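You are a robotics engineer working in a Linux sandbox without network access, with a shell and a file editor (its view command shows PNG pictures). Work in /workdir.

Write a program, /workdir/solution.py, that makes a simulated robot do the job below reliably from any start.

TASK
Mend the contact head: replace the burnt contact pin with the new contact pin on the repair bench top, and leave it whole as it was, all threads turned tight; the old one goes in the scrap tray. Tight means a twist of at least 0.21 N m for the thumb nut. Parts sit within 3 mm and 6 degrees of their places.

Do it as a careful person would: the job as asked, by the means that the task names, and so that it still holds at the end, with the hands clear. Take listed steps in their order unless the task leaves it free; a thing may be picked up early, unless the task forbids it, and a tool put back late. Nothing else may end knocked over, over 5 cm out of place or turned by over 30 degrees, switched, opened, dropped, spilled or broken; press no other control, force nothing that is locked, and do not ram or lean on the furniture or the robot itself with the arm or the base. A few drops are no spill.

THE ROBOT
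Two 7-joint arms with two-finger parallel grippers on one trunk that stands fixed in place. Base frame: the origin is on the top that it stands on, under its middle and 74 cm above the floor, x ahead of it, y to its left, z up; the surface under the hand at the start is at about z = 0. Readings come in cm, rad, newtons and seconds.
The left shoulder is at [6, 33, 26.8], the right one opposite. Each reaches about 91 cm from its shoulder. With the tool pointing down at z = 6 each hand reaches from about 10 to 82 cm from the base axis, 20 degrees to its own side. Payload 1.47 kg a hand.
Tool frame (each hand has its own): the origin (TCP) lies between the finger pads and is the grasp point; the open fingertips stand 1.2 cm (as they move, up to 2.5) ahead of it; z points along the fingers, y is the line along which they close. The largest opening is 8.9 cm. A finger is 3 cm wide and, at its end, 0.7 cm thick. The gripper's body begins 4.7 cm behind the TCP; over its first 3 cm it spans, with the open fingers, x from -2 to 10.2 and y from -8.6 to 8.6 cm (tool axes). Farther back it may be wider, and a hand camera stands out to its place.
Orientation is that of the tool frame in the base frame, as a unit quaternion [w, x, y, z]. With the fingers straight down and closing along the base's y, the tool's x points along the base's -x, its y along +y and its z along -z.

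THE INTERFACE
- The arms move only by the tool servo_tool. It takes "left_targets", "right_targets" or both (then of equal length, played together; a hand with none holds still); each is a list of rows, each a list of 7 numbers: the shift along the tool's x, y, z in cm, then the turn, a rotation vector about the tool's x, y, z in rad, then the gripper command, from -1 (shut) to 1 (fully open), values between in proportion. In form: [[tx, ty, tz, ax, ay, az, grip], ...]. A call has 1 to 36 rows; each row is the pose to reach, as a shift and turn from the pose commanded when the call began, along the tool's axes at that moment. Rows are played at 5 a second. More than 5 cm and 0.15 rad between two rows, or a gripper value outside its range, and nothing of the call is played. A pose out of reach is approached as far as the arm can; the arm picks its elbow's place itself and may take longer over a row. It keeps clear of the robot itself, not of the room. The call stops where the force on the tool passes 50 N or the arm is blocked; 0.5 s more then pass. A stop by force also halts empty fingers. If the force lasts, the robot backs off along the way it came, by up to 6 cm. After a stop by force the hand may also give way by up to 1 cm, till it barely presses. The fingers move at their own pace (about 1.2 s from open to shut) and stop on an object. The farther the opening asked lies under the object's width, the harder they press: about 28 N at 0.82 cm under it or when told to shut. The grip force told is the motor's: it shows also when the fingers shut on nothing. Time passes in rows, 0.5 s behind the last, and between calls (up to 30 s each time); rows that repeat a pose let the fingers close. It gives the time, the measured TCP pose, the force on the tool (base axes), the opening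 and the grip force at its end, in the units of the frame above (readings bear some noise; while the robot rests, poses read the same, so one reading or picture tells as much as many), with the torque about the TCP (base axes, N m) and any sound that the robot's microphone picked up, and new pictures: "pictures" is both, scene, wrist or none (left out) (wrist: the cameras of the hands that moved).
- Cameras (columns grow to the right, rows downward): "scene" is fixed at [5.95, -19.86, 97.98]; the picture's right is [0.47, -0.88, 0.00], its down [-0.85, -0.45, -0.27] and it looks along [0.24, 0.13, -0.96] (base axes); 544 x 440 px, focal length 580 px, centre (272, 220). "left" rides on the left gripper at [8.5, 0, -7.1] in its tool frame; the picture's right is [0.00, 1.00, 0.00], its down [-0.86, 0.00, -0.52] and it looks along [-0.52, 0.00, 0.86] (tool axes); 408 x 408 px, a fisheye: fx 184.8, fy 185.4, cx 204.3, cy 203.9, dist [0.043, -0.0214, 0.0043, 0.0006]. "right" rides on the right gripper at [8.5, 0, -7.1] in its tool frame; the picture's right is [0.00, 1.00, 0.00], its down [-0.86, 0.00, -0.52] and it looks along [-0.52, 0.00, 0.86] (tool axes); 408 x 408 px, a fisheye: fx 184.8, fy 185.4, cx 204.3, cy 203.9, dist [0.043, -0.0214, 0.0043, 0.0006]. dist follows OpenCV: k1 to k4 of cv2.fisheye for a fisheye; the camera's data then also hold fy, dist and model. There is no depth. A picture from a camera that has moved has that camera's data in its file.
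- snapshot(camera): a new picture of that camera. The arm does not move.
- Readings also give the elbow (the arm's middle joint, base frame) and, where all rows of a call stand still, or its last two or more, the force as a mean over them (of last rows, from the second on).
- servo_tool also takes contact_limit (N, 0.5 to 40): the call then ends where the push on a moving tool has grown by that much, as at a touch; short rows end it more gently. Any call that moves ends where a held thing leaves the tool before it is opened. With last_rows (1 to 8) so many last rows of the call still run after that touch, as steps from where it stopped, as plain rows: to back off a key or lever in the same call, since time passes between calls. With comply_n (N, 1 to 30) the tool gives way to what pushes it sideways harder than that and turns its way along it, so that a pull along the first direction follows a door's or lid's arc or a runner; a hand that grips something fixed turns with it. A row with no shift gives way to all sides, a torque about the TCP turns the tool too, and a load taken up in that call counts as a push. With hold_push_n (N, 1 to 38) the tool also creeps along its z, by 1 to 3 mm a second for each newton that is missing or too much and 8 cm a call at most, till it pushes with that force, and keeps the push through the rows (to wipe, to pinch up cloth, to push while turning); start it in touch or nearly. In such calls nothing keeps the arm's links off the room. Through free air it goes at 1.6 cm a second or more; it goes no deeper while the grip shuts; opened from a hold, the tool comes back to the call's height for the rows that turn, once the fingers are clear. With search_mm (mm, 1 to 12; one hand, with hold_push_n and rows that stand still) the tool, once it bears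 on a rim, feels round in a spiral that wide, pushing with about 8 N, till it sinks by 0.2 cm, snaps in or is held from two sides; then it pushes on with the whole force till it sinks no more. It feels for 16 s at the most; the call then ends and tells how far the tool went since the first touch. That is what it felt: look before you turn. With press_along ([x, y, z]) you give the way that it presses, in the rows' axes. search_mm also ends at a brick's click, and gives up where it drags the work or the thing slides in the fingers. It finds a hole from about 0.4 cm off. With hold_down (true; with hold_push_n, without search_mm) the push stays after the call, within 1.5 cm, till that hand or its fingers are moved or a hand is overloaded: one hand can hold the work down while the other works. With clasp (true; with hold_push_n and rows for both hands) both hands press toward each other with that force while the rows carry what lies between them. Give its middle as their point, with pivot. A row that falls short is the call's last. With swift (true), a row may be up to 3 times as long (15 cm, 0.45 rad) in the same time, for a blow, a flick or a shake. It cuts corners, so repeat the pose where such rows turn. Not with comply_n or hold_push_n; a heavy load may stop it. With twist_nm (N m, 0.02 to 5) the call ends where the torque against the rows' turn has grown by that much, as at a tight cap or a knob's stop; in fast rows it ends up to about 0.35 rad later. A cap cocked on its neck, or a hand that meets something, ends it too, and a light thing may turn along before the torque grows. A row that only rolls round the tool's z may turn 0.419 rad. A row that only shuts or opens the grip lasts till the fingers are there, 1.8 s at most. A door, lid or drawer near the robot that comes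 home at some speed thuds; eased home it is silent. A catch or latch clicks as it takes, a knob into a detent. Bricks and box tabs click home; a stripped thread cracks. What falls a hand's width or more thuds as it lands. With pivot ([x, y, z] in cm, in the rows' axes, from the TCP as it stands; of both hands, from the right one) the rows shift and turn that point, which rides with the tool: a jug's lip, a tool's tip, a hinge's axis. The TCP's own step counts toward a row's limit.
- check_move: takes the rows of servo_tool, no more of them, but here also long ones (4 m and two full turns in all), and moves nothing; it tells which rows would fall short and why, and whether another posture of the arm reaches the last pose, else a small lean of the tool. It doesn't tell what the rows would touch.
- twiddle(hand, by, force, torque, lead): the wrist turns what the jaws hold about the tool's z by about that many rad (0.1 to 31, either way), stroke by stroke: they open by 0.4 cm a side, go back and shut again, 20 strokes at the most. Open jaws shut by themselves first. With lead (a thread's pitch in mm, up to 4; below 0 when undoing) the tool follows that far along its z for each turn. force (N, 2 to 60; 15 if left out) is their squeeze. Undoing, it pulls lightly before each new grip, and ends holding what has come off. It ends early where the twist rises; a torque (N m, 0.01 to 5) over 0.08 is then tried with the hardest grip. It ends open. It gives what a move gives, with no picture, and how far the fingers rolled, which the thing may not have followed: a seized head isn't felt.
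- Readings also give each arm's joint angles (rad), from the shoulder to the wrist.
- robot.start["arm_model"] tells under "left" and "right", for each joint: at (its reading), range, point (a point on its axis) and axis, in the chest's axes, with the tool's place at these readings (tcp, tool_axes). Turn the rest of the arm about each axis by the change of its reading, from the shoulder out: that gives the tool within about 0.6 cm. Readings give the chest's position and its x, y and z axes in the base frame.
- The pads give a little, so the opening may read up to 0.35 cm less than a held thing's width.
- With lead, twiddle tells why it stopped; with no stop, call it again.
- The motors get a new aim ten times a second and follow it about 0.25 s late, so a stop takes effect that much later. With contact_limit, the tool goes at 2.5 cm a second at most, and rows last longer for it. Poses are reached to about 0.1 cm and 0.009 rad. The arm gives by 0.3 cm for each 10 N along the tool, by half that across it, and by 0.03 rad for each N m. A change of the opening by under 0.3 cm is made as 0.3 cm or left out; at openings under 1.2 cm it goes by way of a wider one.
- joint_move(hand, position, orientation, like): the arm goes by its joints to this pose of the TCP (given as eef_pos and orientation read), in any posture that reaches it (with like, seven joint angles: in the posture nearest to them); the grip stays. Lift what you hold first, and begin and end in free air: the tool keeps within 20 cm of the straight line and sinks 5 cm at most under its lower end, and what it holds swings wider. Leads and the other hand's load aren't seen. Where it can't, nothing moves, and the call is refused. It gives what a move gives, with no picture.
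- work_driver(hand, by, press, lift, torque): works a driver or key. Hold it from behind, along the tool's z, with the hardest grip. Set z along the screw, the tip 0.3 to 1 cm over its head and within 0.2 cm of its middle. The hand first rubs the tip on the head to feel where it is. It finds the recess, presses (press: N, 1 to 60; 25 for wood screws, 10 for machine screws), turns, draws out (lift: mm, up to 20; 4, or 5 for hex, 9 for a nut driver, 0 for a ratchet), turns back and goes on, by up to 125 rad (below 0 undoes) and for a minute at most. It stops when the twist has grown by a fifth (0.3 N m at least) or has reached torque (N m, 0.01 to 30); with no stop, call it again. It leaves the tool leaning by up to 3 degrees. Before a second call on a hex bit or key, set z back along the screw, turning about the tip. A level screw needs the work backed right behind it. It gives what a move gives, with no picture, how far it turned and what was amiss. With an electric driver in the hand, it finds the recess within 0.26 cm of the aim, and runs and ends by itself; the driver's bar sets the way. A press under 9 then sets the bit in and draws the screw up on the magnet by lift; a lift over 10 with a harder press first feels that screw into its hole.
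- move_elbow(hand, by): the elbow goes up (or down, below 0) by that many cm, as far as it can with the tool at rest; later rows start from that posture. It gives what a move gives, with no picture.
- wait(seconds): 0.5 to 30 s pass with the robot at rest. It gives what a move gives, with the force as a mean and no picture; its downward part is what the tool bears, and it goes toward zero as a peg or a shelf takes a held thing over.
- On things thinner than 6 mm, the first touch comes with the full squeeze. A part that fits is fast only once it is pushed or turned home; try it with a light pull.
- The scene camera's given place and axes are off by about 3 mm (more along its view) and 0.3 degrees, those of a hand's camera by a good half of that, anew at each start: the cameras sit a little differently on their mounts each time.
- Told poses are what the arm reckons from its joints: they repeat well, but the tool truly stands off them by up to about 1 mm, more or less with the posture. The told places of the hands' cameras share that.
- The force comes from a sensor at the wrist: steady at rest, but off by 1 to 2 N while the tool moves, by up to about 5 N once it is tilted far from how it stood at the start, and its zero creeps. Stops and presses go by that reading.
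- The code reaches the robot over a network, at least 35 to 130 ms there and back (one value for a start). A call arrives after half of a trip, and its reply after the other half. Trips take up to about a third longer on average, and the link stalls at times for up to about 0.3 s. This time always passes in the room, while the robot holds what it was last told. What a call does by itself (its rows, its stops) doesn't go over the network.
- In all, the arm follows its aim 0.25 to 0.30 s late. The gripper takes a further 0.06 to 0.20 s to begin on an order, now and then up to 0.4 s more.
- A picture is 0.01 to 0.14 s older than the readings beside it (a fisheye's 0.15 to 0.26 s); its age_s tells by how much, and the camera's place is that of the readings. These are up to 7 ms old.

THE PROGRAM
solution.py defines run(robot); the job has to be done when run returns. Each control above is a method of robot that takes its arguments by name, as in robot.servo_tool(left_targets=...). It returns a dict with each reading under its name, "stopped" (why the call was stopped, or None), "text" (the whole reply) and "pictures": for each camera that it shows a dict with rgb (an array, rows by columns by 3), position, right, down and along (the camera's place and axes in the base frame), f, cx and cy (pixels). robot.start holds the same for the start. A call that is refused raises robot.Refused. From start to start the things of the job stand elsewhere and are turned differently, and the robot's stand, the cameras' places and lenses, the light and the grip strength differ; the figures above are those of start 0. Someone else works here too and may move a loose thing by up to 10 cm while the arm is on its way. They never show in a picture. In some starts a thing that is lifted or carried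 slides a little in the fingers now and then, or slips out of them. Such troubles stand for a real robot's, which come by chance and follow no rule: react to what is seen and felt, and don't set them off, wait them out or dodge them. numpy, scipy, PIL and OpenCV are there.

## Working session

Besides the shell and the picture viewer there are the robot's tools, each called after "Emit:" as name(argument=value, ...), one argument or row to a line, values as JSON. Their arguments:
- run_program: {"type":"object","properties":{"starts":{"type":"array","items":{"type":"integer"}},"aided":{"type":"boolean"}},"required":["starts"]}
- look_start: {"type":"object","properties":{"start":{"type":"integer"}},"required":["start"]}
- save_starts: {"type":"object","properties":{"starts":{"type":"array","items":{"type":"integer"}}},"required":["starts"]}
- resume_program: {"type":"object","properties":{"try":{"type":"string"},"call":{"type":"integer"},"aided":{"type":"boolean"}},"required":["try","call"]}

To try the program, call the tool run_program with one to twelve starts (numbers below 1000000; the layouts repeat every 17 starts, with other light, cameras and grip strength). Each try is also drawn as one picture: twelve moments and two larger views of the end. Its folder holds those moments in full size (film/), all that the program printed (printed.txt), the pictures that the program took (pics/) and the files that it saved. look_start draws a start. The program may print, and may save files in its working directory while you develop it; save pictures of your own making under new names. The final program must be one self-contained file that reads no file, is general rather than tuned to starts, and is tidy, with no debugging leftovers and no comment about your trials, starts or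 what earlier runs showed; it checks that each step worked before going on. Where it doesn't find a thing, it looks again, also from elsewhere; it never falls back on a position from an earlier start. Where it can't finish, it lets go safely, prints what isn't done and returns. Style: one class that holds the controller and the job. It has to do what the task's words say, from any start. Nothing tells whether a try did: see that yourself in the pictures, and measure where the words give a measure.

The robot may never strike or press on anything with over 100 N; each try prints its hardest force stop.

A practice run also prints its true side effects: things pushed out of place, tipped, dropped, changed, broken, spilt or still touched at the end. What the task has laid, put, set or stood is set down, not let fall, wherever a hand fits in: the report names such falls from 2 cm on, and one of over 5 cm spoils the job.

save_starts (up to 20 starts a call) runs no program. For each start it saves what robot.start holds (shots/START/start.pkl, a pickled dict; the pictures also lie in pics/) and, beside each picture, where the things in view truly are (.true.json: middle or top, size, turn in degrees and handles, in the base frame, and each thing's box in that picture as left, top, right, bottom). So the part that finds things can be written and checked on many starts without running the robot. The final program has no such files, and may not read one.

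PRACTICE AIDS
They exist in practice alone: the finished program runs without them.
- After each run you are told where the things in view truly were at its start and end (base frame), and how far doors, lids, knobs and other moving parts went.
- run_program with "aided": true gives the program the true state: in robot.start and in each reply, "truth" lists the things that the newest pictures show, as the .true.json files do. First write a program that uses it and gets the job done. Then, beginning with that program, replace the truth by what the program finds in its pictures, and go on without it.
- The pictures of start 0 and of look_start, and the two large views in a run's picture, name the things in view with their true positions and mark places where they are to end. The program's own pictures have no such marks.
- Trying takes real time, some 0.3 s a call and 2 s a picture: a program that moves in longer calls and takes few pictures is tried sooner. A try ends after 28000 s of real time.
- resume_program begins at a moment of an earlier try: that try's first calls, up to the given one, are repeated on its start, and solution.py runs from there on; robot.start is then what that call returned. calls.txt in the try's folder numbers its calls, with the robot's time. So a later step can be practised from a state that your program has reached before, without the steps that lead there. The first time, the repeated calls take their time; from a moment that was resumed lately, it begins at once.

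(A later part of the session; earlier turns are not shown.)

```bash
cd /workdir; cat src/c_search.py src/d_motion.py
```

```text
    # ------------------------------------------------------------------ searching

    @staticmethod
    def grid(centre, radius):
        steps = np.arange(-round(radius / CELL), round(radius / CELL) + 1) * CELL
        return np.stack(np.meshgrid(steps, steps), -1) + centre

    def evidence(self, views, material, points):
        """For a table of points: how much each looks like the material, and in how many views it is seen."""
        looks, seen = np.zeros((2, *points.shape[:2]), np.float32)
        for view in views:
            pixels = self.project(view, points)
            shown = self.sample(view.mask, pixels) > 0
            looks += shown * self.sample(view.classes[material], pixels)
            seen += shown
        return looks / np.maximum(seen, 1), seen

    def blanked(self, view, outlines):
        """The view without the bulky things on the bench map and the things that the sets of points outline."""
        mask = view.mask.copy()
        if self.tray:
            columns, rows = self.project(view, self.bench_map.bulk).round().astype(int).clip(0, len(mask) - 1).T
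            mask[rows, columns] = 0
            mask = np.minimum(view.mask, cv2.morphologyEx(mask, cv2.MORPH_OPEN, np.ones((5, 5))))
        for points in outlines:
            hull = cv2.convexHull(self.project(view, points).round().astype(np.int32))
            cv2.polylines(cv2.fillConvexPoly(mask, hull, 0), [hull], True, 0, 3)
        return SimpleNamespace(**{**vars(view), "mask": mask})

    def search(self, views, patches, centre, radius, z=0.0, count=3):
        """The likeliest places and turns of a thing, best first, as (score, pose)."""
        span = max(np.hypot(p.half[0] + abs(p.x), p.half[1]) + p.band[1] for p in patches)
        grid, local = self.grid(centre, radius + span), self.grid((0.0, 0.0), span)
        layers = [self.evidence(views, area.material, np.insert(grid, 2, z + area.z, 2))[0] for area in patches]
        turns = [0.0]
        if any(any(area.half) or area.x for area in patches):
            turns = np.arange(0, 2 * np.pi if any(area.x for area in patches) else np.pi, np.pi / 36)
        scores = np.zeros((len(turns), *grid.shape[:2]), np.float32)
        for score, yaw in zip(scores, turns):
            turned = local @ frame(yaw=yaw)[:2, :2]
            for area, layer in zip(patches, layers):
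                distance = np.linalg.norm(np.maximum(np.abs(turned - (area.x, 0)) - area.half, 0), axis=2)
                kernel = ((distance >= area.band[0]) & (distance <= area.band[1])).astype(np.float32)
                score += area.weight * cv2.filter2D(layer, -1, kernel / kernel.sum())
        best = np.where(np.linalg.norm(grid - centre, axis=2) <= radius, scores.max(0), -1)
        if self.tray:
            best[self.on_map(self.bench_map.tall, grid) < 0] = -1
        found = []
        for _ in range(count):
            row, column = np.unravel_index(best.argmax(), best.shape)
            found.append((best[row, column], frame(*grid[row, column], z, yaw=turns[scores[:, row, column].argmax()])))
            best[np.linalg.norm(grid - grid[row, column], axis=2) < max(2.0, span / 2)] = -1
        return found

    def without_others(self, views, thing, head_top=False):
        """The views without the parts that look like the thing, and if asked without the top of the head."""
        kinds = {"nut": ("nut", "burnt"), "new pin": ("pin",), "burnt pin": ("nut", "pin")}.get(thing.name, ())
        outlines = [placed(other.pose, OUTLINES[other.name]) for other in self.things
                    if other is not thing and any(kind in other.name for kind in kinds)]
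        if head_top:
            outlines.append(placed(self.head.pose, SHAPES["head"][2].points[::3]).repeat(2, 0))
            outlines[-1][::2, 2] = DISC_Z
        return [self.blanked(view, outlines) for view in views]

    def fit_resting(self, views, name, guess):
        """Fit a thing at rest near a guess; a bar also one hole along each way, as it fits nearly as well there."""
        slack = (1, 1, 0 if name == "tray" else 0.04, 0, 0, 0.1)
        shifts = SOCKET_X if "bar" in name else (0.0,)
        return max((self.fit(views, name, guess @ frame(x), slack) for x in shifts), key=lambda found: found[1])

    def find(self, views, thing, centre, radius):
        """The pose of a thing that stands upright on the bench within the radius, or None."""
        views = self.without_others(views, thing, head_top=thing.name in PARTS)
        best, best_merit = None, 0.0
        for score, guess in self.search(views, PATCHES[thing.name], np.asarray(centre), radius):
            if score > 0.5:
                pose, support = self.fit_resting(views, thing.name, guess)
                if support > {"tray": 0.3, "new pin": 0.35}.get(thing.name, 0.55) and score + support > best_merit:
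                    best, best_merit = pose, score + support
        return best

    def relief(self, part):
        """A map, in steps of 1 mm from the bench map's corner, of how high the things stand that can bear a part."""
        solids = [placed(thing.pose, body.points) for thing in self.things for body in BODIES[thing.name]
                  if thing is not part and not thing.lost and (thing.seated or not is_round(thing.name))]
        clutter = (self.bench_map.low < -0.4) & (self.bench_map.tall > 0)
        heights = np.float32(CLUTTER_Z) * clutter.repeat(round(CELL * 10), 0).repeat(round(CELL * 10), 1)
        for points in sorted(solids, key=lambda points: points[:, 2].max()):
            cells = ((points[:, :2] - self.bench_map.corner) * 10).round().astype(np.int32)
            cv2.fillConvexPoly(heights, cv2.convexHull(cells), points[:, 2].max())
        return heights

    def likeness(self, views, name, poses):
        """For each of the poses: how much the pictures look like the part inside its outline and not round it."""
        edges = np.vstack([np.c_[body.points, body.faces_a, body.faces_b] for body in BODIES[name]])
        outside = self.distance(name, np.eye(4), edges[:, :3] + 0.3 * (edges[:, 3:6] + edges[:, 6:])) > 0.2
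        points, faces_a, faces_b = np.hsplit(edges[outside], 3)
        spread = np.arange(len(points))[:, None] % 5 / 4
        sums = np.zeros((2, 2, len(poses)))
        for view in views:
            sight = points - (view.position - poses[:, None, :3, 3]) @ poses[:, :3, :3]
            which, edge = np.nonzero((sight * faces_a).sum(2) * (sight * faces_b).sum(2) < 0)
            across = unit(np.cross(np.cross(faces_a, faces_b)[edge], sight[which, edge]))
            across *= np.sign((across * (faces_a + faces_b)[edge]).sum(1, keepdims=True))
            for total, step in zip(sums, (-0.2 - 0.2 * spread, 0.35 + 0.5 * spread)):
                spots = points[edge] + step[edge] * across
                spots = np.einsum("nij,nj->ni", poses[which, :3, :3], spots) + poses[which, :3, 3]
                pixels = self.project(view, spots).T[::-1]
                seen = map_coordinates(view.mask, pixels, order=0)
                looks = seen * map_coordinates(view.classes[PARTS[name].material], pixels, order=1)
                total += [np.bincount(which, weights, len(poses)) for weights in (looks, seen)]
        inside, around = sums[:, 0] / np.maximum(sums[:, 1], 0.5 * np.bincount(which, minlength=len(poses)) + 1)
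        return inside - around

    def settle(self, views, name, relief, guess, tilt, play, roll):
        """Let a part rest near a guess in many ways, narrowing them down to the one that suits the pictures best.

        In each it rocks from the tilt, by up to the play, till its middle lies lowest.
        """
        middle = np.array([0, 0, OUTLINES[name][:, 2].max() / 2])
        outline = np.vstack([OUTLINES[name], OUTLINES[name][::2] * (1, 0.3, 1)]) - middle
        rocked = Rotation.from_rotvec(np.outer(tilt + np.arange(-play, play + 0.01, 0.05), (0, 1, 0))).as_matrix()

        def at_rest(trials):
            yawed = Rotation.from_euler("z", trials[:, 2:3]).as_matrix()[:, None]
            rolled = Rotation.from_euler("x", trials[:, 3:4]).as_matrix()[:, None]
            turns = yawed @ rocked @ rolled
            points = (outline @ turns.transpose(0, 1, 3, 2)).reshape(-1, len(outline), 3)
            cells = (points[..., :2] + trials[:, None, :2].repeat(len(rocked), 0) - self.bench_map.corner) * 10
            heights = (self.sample(relief, cells) - points[..., 2]).max(1).reshape(len(trials), -1)
            poses = np.tile(np.eye(4), (len(trials), 1, 1))
            poses[:, :3, :3] = turns[np.arange(len(trials)), heights.argmin(1)]
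            poses[:, :3, 3] = np.c_[trials[:, :2], heights.min(1)] - poses[:, :3, :3] @ middle
            return poses

        spread = np.array([1.0, 1.0, 3.0, 0.0] if is_round(name) else [1.5, 1.5, 0.15, 0.3])
        random = np.random.default_rng(0)
        trials = [*guess[:2, 3], yaw_of(guess), roll] + spread * random.normal(size=(300, 4))
        for shrink in np.geomspace(0.4, 0.04, 7):
            best = trials[np.argsort(-self.likeness(views, name, at_rest(trials)))[:10]]
            trials = np.vstack([best, best.repeat(9, 0) + shrink * np.minimum(spread, 1) * random.normal(size=(90, 4))])
        return at_rest(best[:1] + [[0, 0, turn, 0] for turn in ((0, np.pi) if np.sin(tilt) > 0.1 else (0,))])

    def locate(self, views, part, centre, radius):
        """The pose of a part that may lie any way up on the bench or on other things, or None."""
        name, kind = part.name, PARTS[part.name]
        views, relief = self.without_others(views, part), self.relief(part)
        blob = [patch(kind.material, 0.8, 1.0, (0, kind.width / 2.2)), patch(kind.material, 0.8, -1.0, (2.1, 2.8))]
        hits = [hit for z in (0.0, PLATE_Z, 3.3, DISC_Z, 7.4)
                for hit in self.search(views, PATCHES[name] if "bar" in name else blob, centre, radius, z)]
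        guesses = []
        for score, guess in sorted(hits, key=lambda hit: -hit[0]):
            if score > 0.15 and all(np.linalg.norm((guess - other)[:2, 3]) > 1.5 for other in guesses):
                guesses.append(guess)
        poses = [pose for guess, rest in product(guesses[:6], kind.rests)
                 for pose in self.settle(views, name, relief, guess, *rest)]
        poses += [raised(self.head.pose @ part.seat, rise) for rise in (0.0, 0.75, 1.8, 2.8)]
        scores = self.likeness(views, name, np.array(poses))
        best, best_merit = None, 0.85
        for index in np.argsort(-scores)[:10]:
            pose = grounded(poses[index]) if stands(poses[index]) else poses[index]
            level = (placed(pose, OUTLINES[name])[:, 2].min() < 0.1
                     and any(pose[2, :3] @ (-np.sin(tilt), 0, np.cos(tilt)) > 0.9995 for tilt, _, _ in kind.rests))
            slack = (0.5, 0.5, 0.04, 0, 0, 0.15) if level else (0.5, 0.5, 0.3, 0.1, 0.1, 0.15)
            pose, support = self.fit(views, name, pose, slack, (4, 3, 3, 2, 2, 1.5))
            merit = support + min(self.likeness(views, name, pose[None])[0], scores[index]) - 0.1 * (not level)
            merit -= 0.3 * (is_round(name) and self.on_map(self.bench_map.low, pose[None, :2, 3])[0] < -0.5)
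            if merit > best_merit:
                best, best_merit = pose, merit
        return best

    # ------------------------------------------------------------------ moving the arm

    def read(self, name):
        return np.array(self.reading[f"{self.hand}_{name}"], float)

    @property
    def tool(self):
        pose = np.eye(4)
        pose[:3, :3] = Rotation.from_quat(np.roll(self.read("orientation"), -1)).as_matrix()
        pose[:3, 3] = self.read("eef_pos")
        return pose

    def polar(self, pose):
        """A pose's distance and direction from the shoulder, and its heading relative to that direction."""
        offset = pose[:2, 3] - SHOULDERS[self.hand]
        azimuth = np.arctan2(offset[1], offset[0])
        return np.linalg.norm(offset), azimuth, wrap(yaw_of(pose) - azimuth)

    def spare_reach(self, spots):
        """How far spots are within what the arm serves: off its shoulder, off the robot's pole and not behind that."""
        shoulder = SHOULDERS[self.hand]
        radius = np.linalg.norm(spots - shoulder, axis=1)
        behind_pole = np.outer(np.minimum(spots @ unit(shoulder), 0), unit(shoulder))
        return np.min([radius - 19, 64 - radius, np.linalg.norm(spots - behind_pole, axis=1) - 14], 0)

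    def wrist(self):
        """The present relative heading, counted on the side to which the last joint is wound."""
        wrist = self.polar(self.tool)[2]
        wound = self.read("joint angles")[6] * (1 if self.hand == "left" else -1)
        return wrist if abs(lean_of(self.tool)) > 0.1 else wound + wrap(wrist - wound)

    def rows(self, poses, longest=0.148):
        """The first poses as rows: as many as one call takes. Only a roll about the fingers may turn by more."""
        rows, last = [], np.zeros(3)
        for pose in poses[:36]:
            step = np.linalg.inv(self.aim) @ pose
            turn = Rotation.from_matrix(step[:3, :3]).as_rotvec()
            turn = min(turn, turn - 2 * np.pi * unit(turn), key=lambda option: np.linalg.norm(option - last))
            too_long = np.linalg.norm(turn - last) > longest and np.linalg.norm((turn - last)[:2]) > 0.01
            if rows and (too_long or np.linalg.norm(turn) > 6):
                break
            last = turn
            rows.append([*step[:3, 3].tolist(), *turn.tolist(), float(np.clip(2 * self.gap / FULL_GAP - 1, -1, 1))])
        return rows

    def reaches(self, poses):
        rows = self.rows(poses[::-1][::len(poses) // 37 + 1][::-1], longest=np.inf)
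        return "every row is in reach" in self.robot.check_move(**{f"{self.hand}_targets": rows})["text"]

    def play(self, poses, **options):
        """Go through the poses; False if a touch, a twist or the end of the arm's reach cut that short."""
        while poses:
            rows = self.rows(poses)
            try:
                self.reading = self.robot.servo_tool(**{f"{self.hand}_targets": rows}, **options)
            except self.robot.Refused:
                return False
            arrived = self.track_aim(poses[len(rows) - 1])
            part = self.held
            if part and ("left the tool" in (self.reading["stopped"] or "") or not self.grips(part)):
                part.pose, part.lost, self.held = self.tool @ part.grip, True, None
                raise InterruptedError(f"the {part.name} slipped out of the fingers")
            if not arrived:
                return False
            poses = poses[len(rows):]
        return True

    def track_aim(self, pose):
        """Keep count of the commanded pose; the scattering readings only correct its drift. True if it was reached."""
        error = np.linalg.inv(pose) @ self.tool
        shift, turn = error[:3, 3], Rotation.from_matrix(error[:3, :3]).as_rotvec()
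        arrived = not self.reading["stopped"] and np.linalg.norm(shift) < 0.8 and np.linalg.norm(turn) < 0.1
        self.aim = pose @ frame(*np.r_[shift, turn] * (0.3 if arrived else 1.0))
        return arrived

    @staticmethod
    def line(start, goal, step=3.5):
        turn = Rotation.from_matrix(start[:3, :3].T @ goal[:3, :3]).as_rotvec()
        shift = goal[:3, 3] - start[:3, 3]
        count = int(max(1, np.ceil(np.linalg.norm(shift) / step), np.ceil(np.linalg.norm(turn) / 0.13)))
        shares = np.linspace(0, 1, count + 1)[1:]
        return [frame(*shift * share) @ start @ frame(0, 0, 0, *turn * share) for share in shares]

    def move(self, goal, step=2.5, hold=0, **options):
        return self.play(self.line(self.aim, goal, step) + [goal] * hold, **options)

    def lift(self, by, **options):
        return self.move(raised(self.aim, by), **options)

    def rise_clear(self):
        self.lift(max(0.5, CARRY_Z - self.lowest(self.aim)))

    def roll(self, by, rise=0.0, step=0.41, **options):
        """Turn the hand about its fingers, anticlockwise from above; a first still row lets the jaws move."""
        count = int(max(1, np.ceil(abs(by) / step)))
        start = self.aim
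        poses = [start @ frame(z=-rise * share, yaw=-by * share) for share in np.linspace(0, 1, count + 1)]
        return self.play(poses + poses[-1:], **options)

    def set_gap(self, gap):
        self.gap = gap
        self.play([self.aim] * 3)

    def grips(self, part):
        """Whether something stops the jaws that is no wider than the part."""
        return self.gap + 0.4 < self.read("finger_gap") < PARTS[part.name].width + 0.6

    def route(self, goal, height, detour, shares):
        """The poses at the shares (0 to 1) of a level way of the upright hand to above the goal.

        It swings round the shoulder and keeps the wrist off its end stops. The detour is a shift and a turn
        of the wrist on the way, and how early they are greatest.
        """
        shift, turn, early = detour
        start, end = (np.array(self.polar(pose)) for pose in (self.aim, goal))
        start[2] = self.wrist() + wrap(start[2] - self.wrist())
        radius, azimuth, wrist = (start + np.outer(shares, end - start)).T
        bump = np.sin(np.pi * (shares + early * shares * (1 - shares)))
        x, y = radius * direction(azimuth) + np.outer(shift, bump)
        limit = max(WRIST_RANGE, abs(start[2]), abs(end[2]))
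        headings = np.arctan2(y, x) + np.clip(wrist + turn * bump, -limit, limit)
        poses = np.tile(hand_pose(SHOULDERS[self.hand], height, 0.0), (len(shares), 1, 1))
        poses[:, :3, :3] = Rotation.from_rotvec(np.outer(headings, UP)).as_matrix() @ poses[:, :3, :3]
        poses[:, :2, 3] += np.c_[x, y]
        return poses

    def way_to(self, goal):
        """The poses of the roomiest way to above the goal from which the arm can come down to it, or None."""
        below = max(pose[2, 3] - self.lowest(pose) for pose in (self.aim, goal, hand_pose((0, 0), 0, 0)))
        height = max(CARRY_Z + below, goal[2, 3])
        if not self.bench_map or self.map_rooms(self.hand_points(at_height(self.aim, height))).min() < 1.0:
            height = max(height, min(self.aim[2, 3], SURVEY_Z))
        hand, shares = self.hand_points(np.eye(4)), np.linspace(0, 1, 25)

        def badness(detour):
            poses = self.route(goal, height, detour, shares)
            rooms = self.map_rooms(hand @ poses[:, :3, :3].transpose(0, 2, 1) + poses[:, None, :3, 3]).min(1)
            rooms = np.minimum(rooms, 2.0 + self.spare_reach(poses[:, :2, 3]))
            return np.sum(np.maximum(2.0 - rooms, 0) ** 2) + 0.05 * np.linalg.norm(detour[0]) + 0.2 * abs(detour[1])

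        def way(detour):
            poses = self.route(goal, height, detour, shares)
            efforts = [max(np.divide(apart(*pair), (3.5, 0.13))) + 1e-6 for pair in zip(poses, poses[1:])]
            steps = np.linspace(0, sum(efforts), int(sum(efforts)) + 2)
            poses = list(self.route(goal, height, detour, np.interp(steps, np.cumsum([0] + efforts), shares)))
            first, last = at_height(self.aim, height), at_height(goal, height)
            poses = self.line(self.aim, first)[:-1] + self.line(first, poses[0]) + poses[1:]
            poses += self.line(poses[-1], last)
            return poses if self.reaches(poses + self.line(last, goal)) else None

        direct = ((0, 0), 0, 0)
        poses = way(direct) if badness(direct) < 0.3 else None
        if poses is None:
            shifts = [(0, 0)] + [size * direction(angle) for size in (4, 8, 14) for angle in np.arange(8) * np.pi / 4]
            detours = sorted(product(shifts, (0, -1.2, 1.2), (0, -0.8, 0.8)), key=badness)
            poses = next(filter(None, map(way, detours[:3] + detours[3:40:8])), None)
        return poses

    def travel(self, goal):
        """Rise, go over to the goal and come down to it, by feel wherever something might be in the way."""
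        if np.linalg.norm(goal[:2, 3] - self.aim[:2, 3]) > 1.0 or apart(goal, self.aim)[1] > 0.2:
            way = self.way_to(goal)
            tight = way and min(self.map_rooms(self.hand_points(pose)).min() for pose in way) < 0
            if not way or not self.play(way, **({"contact_limit": 7} if tight else {})):
                self.mishaps.append(goal)
                raise InterruptedError("the way is blocked")
        down = self.lowest(goal) < min(CARRY_Z - 1.0, self.lowest(self.aim) - 0.5)
        if not self.move(goal, **({"step": 0.5, "contact_limit": 5} if down else {})):
            self.mishaps.append(goal)
            raise InterruptedError("something is in the way")

    def straighten(self):
        """Bring the empty hand upright, and a wrist that has folded over in leaning back to its usual side."""
        if abs(lean_of(self.aim)) > 0.05:
            self.rise_clear()
            self.move(hand_pose(self.aim[:2, 3], max(self.aim[2, 3], CARRY_Z + FINGERTIP), yaw_of(self.aim)))
        if abs(self.read("joint angles")[4]) > 1.6 or self.read("joint angles")[5] < 0:
            self.lift(SURVEY_Z + 12 - self.aim[2, 3])
            azimuth = self.polar(self.aim)[1]
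            pose = hand_pose(SHOULDERS[self.hand] + 38 * direction(azimuth), SURVEY_Z + 12, azimuth)
            self.reading = self.robot.joint_move(
                hand=self.hand, position=pose[:3, 3].tolist(), like=[float(azimuth), 0, 0, 1.7, 0, 1.3, 0],
                orientation=np.roll(Rotation.from_matrix(pose[:3, :3]).as_quat(), 1).tolist())
            self.aim = self.tool

    # ------------------------------------------------------------------ room on the bench

    def map_bench(self, views):
        """Distances to whatever is not plain bench, apart from the things of the job, and to the bulky part of it."""
        grid = self.grid((25.0, 0.0), 69.0)
        looks, seen = self.evidence(views, "bench", np.insert(grid, 2, 0.0, 2))
        free = looks * seen > np.clip(0.5 * seen, 0.5, 1.5)
        for thing in self.things:
            if not thing.seated:
                cells = ((placed(thing.pose, OUTLINES[thing.name])[:, :2] - grid[0, 0]) / CELL).round().astype(np.int32)
                area = cv2.fillConvexPoly(np.zeros(free.shape, np.uint8), cv2.convexHull(cells), 1)
                free |= cv2.dilate(area, np.ones((13, 13))) > 0

        def wider_than(width):
            size = int(width / CELL) | 1
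            disc = cv2.getStructuringElement(cv2.MORPH_ELLIPSE, (size, size))
            blocked = cv2.morphologyEx((~free).astype(np.uint8), cv2.MORPH_OPEN, disc)
            outside, inside = (cv2.distanceTransform(cells, cv2.DIST_L2, 5) for cells in (1 - blocked, blocked))
            return CELL * (outside - inside)

        tall = wider_than(7.5)
        self.bench_map = SimpleNamespace(corner=grid[0, 0], low=wider_than(1.0), tall=tall,
                                         bulk=np.insert(grid[(tall < 0.5) & (tall > -20)], 2, 0.0, 1))

    def on_map(self, layer, points):
        cells = (points[..., :2] - self.bench_map.corner) / CELL
        return map_coordinates(layer, (cells[..., 1], cells[..., 0]), order=1)

    @staticmethod
    def distance(name, pose, points):
        """About how far each point is from a thing; below zero inside it."""
        local = placed(np.linalg.inv(pose), points)
        return np.min([(local @ body.normals.T - body.offsets).max(1) for body in BODIES[name]], 0)

    def map_rooms(self, points):
        """How far each point is from what the bench map shows; bulky things are taken to be widest at their foot."""
        if self.bench_map is None:
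            return np.full(points.shape[:-1], np.inf)
        low, tall = (self.on_map(layer, points) for layer in (self.bench_map.low, self.bench_map.tall))
        z = points[..., 2]
        return np.minimum(np.maximum(low, z - 3.5), np.maximum(tall + 0.15 * z, z - (SURVEY_Z - 4)))

    def rooms(self, points, ignore=()):
        """How far each point is from the nearest thing in its way."""
        rooms = self.map_rooms(points)
        for thing in self.things:
            if all(thing is not other for other in (self.held, *ignore)):
                near = np.linalg.norm(points - thing.pose[:3, 3], axis=1) < 19
                rooms[near] = np.minimum(rooms[near], self.distance(thing.name, thing.pose, points[near]))
        return rooms

    def hand_points(self, tool, loaded=True):
        """Points on the outside of the hand, its camera and its load."""
        half = min(self.gap, 5.0) / 2
        finger = [(half, FINGERTIP), (half + 0.8, FINGERTIP), (half + 1.1, 1.6), (half + 1.5, 0.8),
                  (half + 2.3, -0.6), (half + 3.2, -2.0), (half + 4.3, -3.3), (half + 5.5, -4.7)]
        points = [(x, side * y, z) for x in np.linspace(-PAD, PAD, 4) for side in (-1, 1) for y, z in finger]
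        points += [(x, y, -4.7) for x in np.linspace(-2.2, 10.4, 8) for y in (-2.5, 0, 2.5)]
        points += [(*np.interp(-z, (7, 10, 17, 24), (4, 5, 5, 7)) * direction(angle), z)
                   for angle in np.arange(10) * np.pi / 5 for z in np.linspace(-7, -24, 8)]
        if self.held and loaded:
            points += list(placed(self.held.grip, OUTLINES[self.held.name]))
        return placed(tool, points)

    def lowest(self, tool):
        return self.hand_points(tool)[:, 2].min()

    def wrist_room(self, tool):
        """How far things are from the bulge of the wrist, which stands off toward the shoulder and feels no touch."""
        inward = np.r_[SHOULDERS[self.hand] - tool[:2, 3], 0] @ tool[:3, :2]
        middles = placed(tool, [(*offset * unit(inward), -24.7) for offset in (0.0, 7.6)])
        return min(self.rooms(middles).min(), middles[:, 2].min()) - 6.0

    def awkwardness(self, pose, ignore):
        """What speaks against a tool pose: little room, a wound-up wrist, much turning, or bad luck there before."""
        radius, _, wrist = self.polar(pose)
        strain = max(0, abs(wrist) - (WRIST_RANGE if radius > 24 else 2.0))
        points = self.hand_points(pose, loaded=False)
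        rooms = np.min([self.rooms(points + rise * UP, ignore) for rise in (0.6, 3.0, 6.0)], 0)
        rooms -= 0.8 * ((pose[:3, 3] - points) @ pose[:3, 2] > 5)
        crowding = 0.04 * np.sum(1 / (np.maximum(rooms, 0) + 0.1) ** 2) + 10 * max(0, -rooms.min())
        crowding += 30 * max(0, 1.0 - self.wrist_room(pose))
        mishaps = sum(5 * np.exp(-np.sum((np.array(apart(pose, other)) / (4.0, 0.6)) ** 2)) for other in self.mishaps)
        return 30 * strain + crowding + mishaps + 0.1 * abs(wrist - self.wrist())

    def choose(self, options, what, ignore=(), sequel=None):
        """Of options with a tool pose and a cost, the best one that the arm can get to.

        The sequel gives, for a tool pose, another one that the hand will need after it.
        """
        queue = [(option.cost, index, False) for index, option in enumerate(options)]
        heapq.heapify(queue)
        barred = []
        while queue and len(barred) < 40:
            cost, index, judged = heapq.heappop(queue)
            tool = options[index].tool
            poses = [tool, sequel(tool)] if sequel else [tool]
            if not judged:
                heapq.heappush(queue, (cost + sum(self.awkwardness(pose, ignore) for pose in poses), index, True))
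            elif not any(np.all(np.less(apart(tool, other), (3.0, 0.1))) for other in barred):
                if all(map(self.way_to, poses)):
                    return options[index]
                barred.append(tool)
        raise RuntimeError(f"the arm cannot get to {what}")
```

```bash
cd /workdir; cat src/e_find.py src/g_job.py
```

```text
    # ------------------------------------------------------------------ finding things

    def look(self):
        self.reading = self.robot.wait(seconds=0.5)
        picture = self.robot.snapshot(camera=self.hand)["pictures"][self.hand]
        return self.make_view(picture, self.tool, self.read("finger_gap"))

    def look_round(self, xy, z, wrists=(-2.35, -0.8, 0.8, 2.35)):
        """Pictures of a place with the hand turned several ways, over it or as near as there is room."""
        self.straighten()
        inward = unit(np.array([26.0, 0.6 * SHOULDERS[self.hand][1]]) - xy)
        views = []
        for wrist in wrists if self.wrist() < 0 else wrists[::-1]:
            for shift in (0.0, 7.0, 14.0):
                radius, azimuth, _ = self.polar(frame(*(xy + shift * inward)))
                spot = SHOULDERS[self.hand] + np.clip(radius, 22, 55) * direction(azimuth)
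                pose = hand_pose(spot, z, azimuth + wrist)
                if self.rooms(self.hand_points(at_height(pose, min(z, LOOK_Z)))).min() > 1.0 and self.way_to(pose):
                    self.travel(pose)
                    views.append(self.look())
                    break
        return views

    def add(self, name, seat=None, seated=False):
        thing = SimpleNamespace(name=name, pose=np.eye(4), seat=seat, seated=seated, lost=False,
                                turns=0.0, balks=0, grip=None, square=False)
        self.things.append(thing)
        return thing

    def note(self, thing, pose):
        """Record a new pose of a thing, keeping the sense of one whose two ends look alike."""
        if not is_round(thing.name) and abs(wrap(yaw_of(pose) - yaw_of(thing.pose))) > np.pi / 2:
            pose = pose @ frame(yaw=np.pi)
        thing.pose = pose
        for part in self.things:
            if part.seated:
                part.pose = raised(self.head.pose @ part.seat, np.clip(part.turns, 0, THREAD_TURNS) * PITCH)

    def sight(self, thing, views):
        """Bring a thing's pose up to date; False if the views do not show it."""
        if thing.seated:
            thing = self.head
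        standing = stands(thing.pose)
        pose, support = self.fit_resting(views, thing.name, grounded(thing.pose) if standing else thing.pose)
        if support < (0.7 if standing else 0.4):
            pose = self.find(views, thing, thing.pose[:2, 3], 14.0) if standing else None
        if pose is not None:
            self.note(thing, pose)
        return pose is not None

    def spot(self, thing, xy, z, radius):
        """The pose of a thing within the radius of a place, from a round of pictures taken there; or None."""
        views = self.look_round(xy, z)
        if not views:
            return None
        if thing.name not in PARTS:
            return self.find(views, thing, xy, radius)
        for other in self.things:
            if other is not thing and not other.seated and np.linalg.norm(other.pose[:2, 3] - xy) < 18:
                if not self.sight(other, views) and other.name in PARTS and not other.lost:
                    pose = self.locate(views, other, other.pose[:2, 3], 8.0)
                    self.note(other, other.pose if pose is None else pose)
        return self.locate(views, thing, xy, radius)

    def seek(self, thing):
        """Look for a thing from near where it was, and then from high above and farther off."""
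        if thing.seated:
            thing = self.head
        origin = thing.pose[:2, 3]
        for offset, z, radius in (((0, 0), LOOK_Z, 18.0), ((0, 0), SURVEY_Z, 40.0), ((0, -18), SURVEY_Z, 40.0),
                                  ((0, 18), SURVEY_Z, 40.0), ((-14, 0), LOOK_Z, 25.0), ((14, 0), LOOK_Z, 25.0)):
            pose = self.spot(thing, origin + offset, z, radius)
            if pose is not None and (z == SURVEY_Z or np.linalg.norm(pose[:2, 3] - origin - offset) > 8):
                pose = self.spot(thing, pose[:2, 3], LOOK_Z, 5.0)
            if pose is not None:
                if thing.name in PARTS and thing.name != "nut":
                    thing.seated = apart(pose, self.head.pose @ thing.seat)[0] < 0.4 and pose[2, 2] > 0.99
                self.note(thing, pose)
                thing.lost = False
                return
        raise RuntimeError(f"the {thing.name} is nowhere to be seen")

    def confirm(self, thing):
        """Look at a thing; True if it is still about where it was thought to be."""
        marks = [(0, 0, 0), (0, 0, 3)] if is_round(thing.name) else [(-STUD_X, 0, 0), (STUD_X, 0, 0)]
        before = placed(thing.pose, marks)
        if not self.sight(thing, [self.look()]):
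            self.seek(thing)
        return np.linalg.norm(placed(thing.pose, marks) - before, axis=1).max() < 0.8

    def approach(self, thing, plan):
        """Take the hand through the poses of plan(), which depend on where the thing is, and see it from each."""
        def unmoved_from(pose):
            self.travel(pose)
            return self.confirm(thing)

        for _ in range(5):
            choice, poses = plan()
            if all(unmoved_from(pose) for pose in poses):
                return choice
        raise InterruptedError(f"the {thing.name} does not stay in one place")

    def draw_back(self, hand, z):
        """Raise a hand and draw it in toward its shoulder."""
        self.hand = hand
        self.aim = self.tool
        radius, azimuth, _ = self.polar(self.tool)
        self.lift(max(0.0, SURVEY_Z - self.tool[2, 3]))
        xy = SHOULDERS[hand] + min(radius, 25.0) * direction(azimuth)
        self.move(hand_pose(xy, z, azimuth + np.clip(self.wrist(), -2.4, 2.4)), step=3.5)

    def work_with(self, hand):
        """Put the other arm away, high up and with its camera turned outward, and bring this one in."""
        self.draw_back("left" if hand == "right" else "right", 58.0)
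        self.roll(1.2 * np.sign(SHOULDERS[self.hand][1]) - self.wrist())
        self.draw_back(hand, SURVEY_Z)

    def survey(self):
        """Find everything, choose the arm, measure its camera's mount and map the bench."""
        scene = self.make_view(self.reading["pictures"]["scene"])
        self.head = head = self.add("head")
        middle = (28.0, 0.0)
        pose = self.find([scene], head, middle, 40.0)
        for hand in SHOULDERS:
            if pose is None:
                self.draw_back(hand, 45.0)
                pose = self.find([self.look()], head, middle, 45.0)
        if pose is None:
            raise RuntimeError("the contact head is nowhere to be seen")
        head.pose = pose
        self.work_with(min(SHOULDERS, key=lambda hand: np.linalg.norm(SHOULDERS[hand] - pose[:2, 3])))

        views = self.look_round(pose[:2, 3], SURVEY_Z, (-2.2, 0.0, 2.2))
        if not views or not self.sight(head, views):
            self.seek(head)
        tray, new_pin = self.add("tray"), self.add("new pin", frame(0, 0, 3.2))
        for thing in (tray, new_pin):
            pose = self.find(views, thing, head.pose[:2, 3], 45.0)
            thing.pose, thing.lost = (head.pose, True) if pose is None else (pose, False)
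        self.map_bench(views + [scene])
        near = self.measure_head()
        for thing in (tray, new_pin):
            if thing.lost:
                self.seek(thing)
        self.map_bench(views + near + [scene])
        self.tray = tray

        gold = self.pin_colours(near)
        if np.sort(gold)[1] - gold.min() < 0.25:
            raise RuntimeError("no pin of the head looks burnt")
        new_pin.seat = frame(SOCKET_X[gold.argmin()], 0, 3.2)
        for x in np.delete(SOCKET_X, gold.argmin()):
            self.add("sound pin", frame(x, 0, 3.2), seated=True)
        return new_pin

    def measure_head(self):
        """Fix the head's pose and the camera's mount together, from close pictures on all sides."""
        for _ in range(3):
            views = self.look_round(self.head.pose[:2, 3], 15.0)
            if len(views) > 1 and self.sight(self.head, views[-1:]):
                pose, support = self.fit(views, "head", grounded(self.head.pose), (1, 1, 0, 0, 0, 0.1),
                                         (5, 3, 2, 1.5, 1.5), mount_slack=(0.2, 0.2, 0.2, 0.003, 0.003, 0.003))
                if support > 0.75:
                    self.note(self.head, pose)
                    return views
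                self.mount = np.zeros(6)
            self.seek(self.head)
        raise RuntimeError("the contact head cannot be measured")

    def pin_colours(self, views):
        """How golden the tip of the pin in each socket looks."""
        tips = placed(self.head.pose, [[(x, 0, z) for z in (8.9, 9.1, 9.2)] for x in SOCKET_X])
        return self.evidence(views, "gold", tips)[0].mean(1)

    # ------------------------------------------------------------------ the thumb nuts

    def stroke_range(self, nut):
        """The widest run of wrist angles through which the hand can turn on a nut."""
        pose = self.head.pose @ nut.seat
        radius, azimuth, _ = self.polar(pose)
        limit = WRIST_RANGE if radius > 18 else 2.0
        assembly = [thing for thing in self.things if thing.seated or thing is self.head]
        runs = [[]]
        for wrist in np.linspace(-limit, limit, 19):
            points = self.hand_points(hand_pose(pose[:2, 3], 10.0, azimuth + wrist), loaded=False)
            if self.rooms(points, assembly).min() > 0.5:
                runs[-1].append(wrist)
            else:
                runs.append([])
        run = max(runs, key=len)
        if len(run) < 4:
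            raise RuntimeError("there is no room to turn a nut")
        return run[0], run[-1]

    def stroke_start(self, nut, end):
        """The heading at one end of the strokes on a nut, as a list of one."""
        return [self.polar(self.head.pose @ nut.seat)[1] + self.stroke_range(nut)[end]]

    def stroke(self, nut, wrist, squeeze=0.8, **options):
        """Grip the nut and turn it along its thread till the wrist is at the angle; True if a twist stopped that."""
        start = self.wrist()
        self.gap = PARTS["nut"].width - squeeze
        rise = (wrist - start) / (2 * np.pi) * PITCH * (nut.turns > 0 or wrist > start)
        self.roll(wrist - start, rise + 0.03 * (wrist > start), **options)
        if not self.grips(nut):
            raise InterruptedError("the jaws missed the nut")
        nut.turns += (self.wrist() - start) / (2 * np.pi)
        self.note(self.head, self.head.pose)
        return "torque" in (self.reading["stopped"] or "")

    def swing_back(self, nut, wrist):
        """Open the jaws, turn the hand without the nut, and centre it on the stud again."""
        self.gap = PARTS["nut"].width + 1.1
        self.roll(wrist - self.wrist())
        goal = self.grasp(nut, yaw_of(self.aim)).tool
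        if apart(goal, self.aim)[0] > 0.05:
            self.move(goal)

    def comes_off(self, rest):
        """Pull lightly on the gripped nut; rest is the upward force of the open hand."""
        start = self.tool[2, 3]
        for _ in range(12):
            if self.read("ft_force")[2] < rest - 3.0:
                return False
            if self.tool[2, 3] > start + 0.45:
                return True
            self.lift(0.08, hold=2)
        return False

    def unscrew(self, nut):
        """Turn a nut off its thread; it ends in the jaws, just over its place."""
        self.reach_round(nut, lambda _: self.stroke_start(nut, 0))
        first, last = self.stroke_range(nut)
        for _ in range(int(2 * np.pi * 2 * THREAD_TURNS / (last - first))):
            rest = self.read("ft_force")[2]
            self.stroke(nut, last)
            if nut.turns > THREAD_TURNS - 1:
                self.clasp(nut, self.grasp(nut, yaw_of(self.aim)))
                if self.comes_off(rest):
                    return
            self.swing_back(nut, first)
        raise InterruptedError("the nut does not come off")

    def screw_on(self, nut):
        """Run a held nut down, then turn it with the hardest grip till it takes the twist and the pads slide."""
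        nut.turns = THREAD_TURNS
        self.insert(nut, STUD_TOP, nut.seat[2, 3] + THREAD_TURNS * PITCH + 0.05, 0.4, lambda: self.stroke_start(nut, 1))
        first, last = self.stroke_range(nut)
        end = max(first, last - 3.0)
        for _ in range(int(2 * np.pi * 2 * THREAD_TURNS / (last - first))):
            self.swing_back(nut, last)
            if self.stroke(nut, first, twist_nm=0.1):
                if nut.turns > 2.0:
                    raise InterruptedError("the nut binds on its thread")
                self.swing_back(nut, last)
                if self.stroke(nut, (last + end) / 2, squeeze=3.0, step=0.1, twist_nm=TWIST):
                    self.roll(end - self.wrist(), step=0.1)
                    self.set_gap(PARTS["nut"].width + 1.3)
                    nut.turns = 0.0
                    self.rise_clear()
                    self.note(self.head, self.head.pose)
                    self.confirm(self.head)
                    return
        nut.turns = THREAD_TURNS - 2
        raise InterruptedError("the nut does not get tight")

    # ------------------------------------------------------------------ the job

    def carry(self, part, take, put):
        """Take a part and put it somewhere; when something goes wrong, get clear, find the part and begin again."""
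        for attempt in range(12):
            try:
                if attempt:
                    if not self.held:
                        self.set_gap(PARTS[part.name].width + 1.5)
                    self.rise_clear()
                if part.lost:
                    self.seek(part)
                take(part)
                put(part)
                return
            except InterruptedError as trouble:
                print(f"{trouble}; trying again")
        if not (put == self.scrap and self.in_tray(part)):
            raise RuntimeError(f"the {part.name} cannot be handled")

    def inspect(self, parts):
        """What the pictures show to be wrong with the finished head."""
        views = self.look_round(self.head.pose[:2, 3], LOOK_Z, (-1.6, 0.0, 1.6))
        if not views or not self.sight(self.head, views):
            return ["check the head"]
        faults = [f"seat the {part.name}" for part in parts if not self.shows_seated(views, part)]
        return faults + ["fit three sound pins"] * int(self.pin_colours(views).min() < 0.3)

    def mend(self):
        new_pin = self.survey()
        nuts = [self.add("nut", frame(x, 0, 7.4), seated=True) for x in (-STUD_X, STUD_X)]
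        clamp = self.add("clamp bar", frame(0, 0, 6.6), seated=True)
        guide = self.add("guide bar", frame(0, 0, 5.6), seated=True)
        burnt = self.add("burnt pin", new_pin.seat, seated=True)
        self.note(self.head, self.head.pose)
        steps = [(f"take off the {part.name}", part, self.take, self.park) for part in (*nuts, clamp, guide)]
        steps += [("put the burnt pin in the tray", burnt, self.take, self.scrap)]
        steps += [(f"fit the {part.name}", part, self.take_squarely, self.refit) for part in (new_pin, guide, clamp)]
        steps += [("screw the nut tight", nut, self.take_squarely, self.screw_on) for nut in nuts]
        for index, (_, part, take, put) in enumerate(steps):
            self.undone = [step[0] for step in steps[index:]]
            self.carry(part, take, put)
        self.undone = ["check the head"]
        self.undone = self.inspect([clamp, *nuts])

    def withdraw(self):
        """Set down whatever is held, on free bench or else right below, and take the hand clear."""
        try:
            if self.held:
                self.park(self.held)
        except (RuntimeError, InterruptedError):
            part, self.held = self.held, None
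            if part:
                self.lift(-self.aim[2, 3], step=0.3, contact_limit=3)
        self.set_gap(min(FULL_GAP, self.read("finger_gap") + 1.3))
        self.lift(max(0.5, 20.0 - self.aim[2, 3]))

    def run(self):
        try:
            self.mend()
        except (RuntimeError, InterruptedError, self.robot.Refused) as trouble:
            print(f"stopped: {trouble}")
        self.withdraw()
        print("not done: " + "; ".join(self.undone) if self.undone else "the contact head is mended")


def run(robot):
    ContactHeadRepair(robot).run()
```

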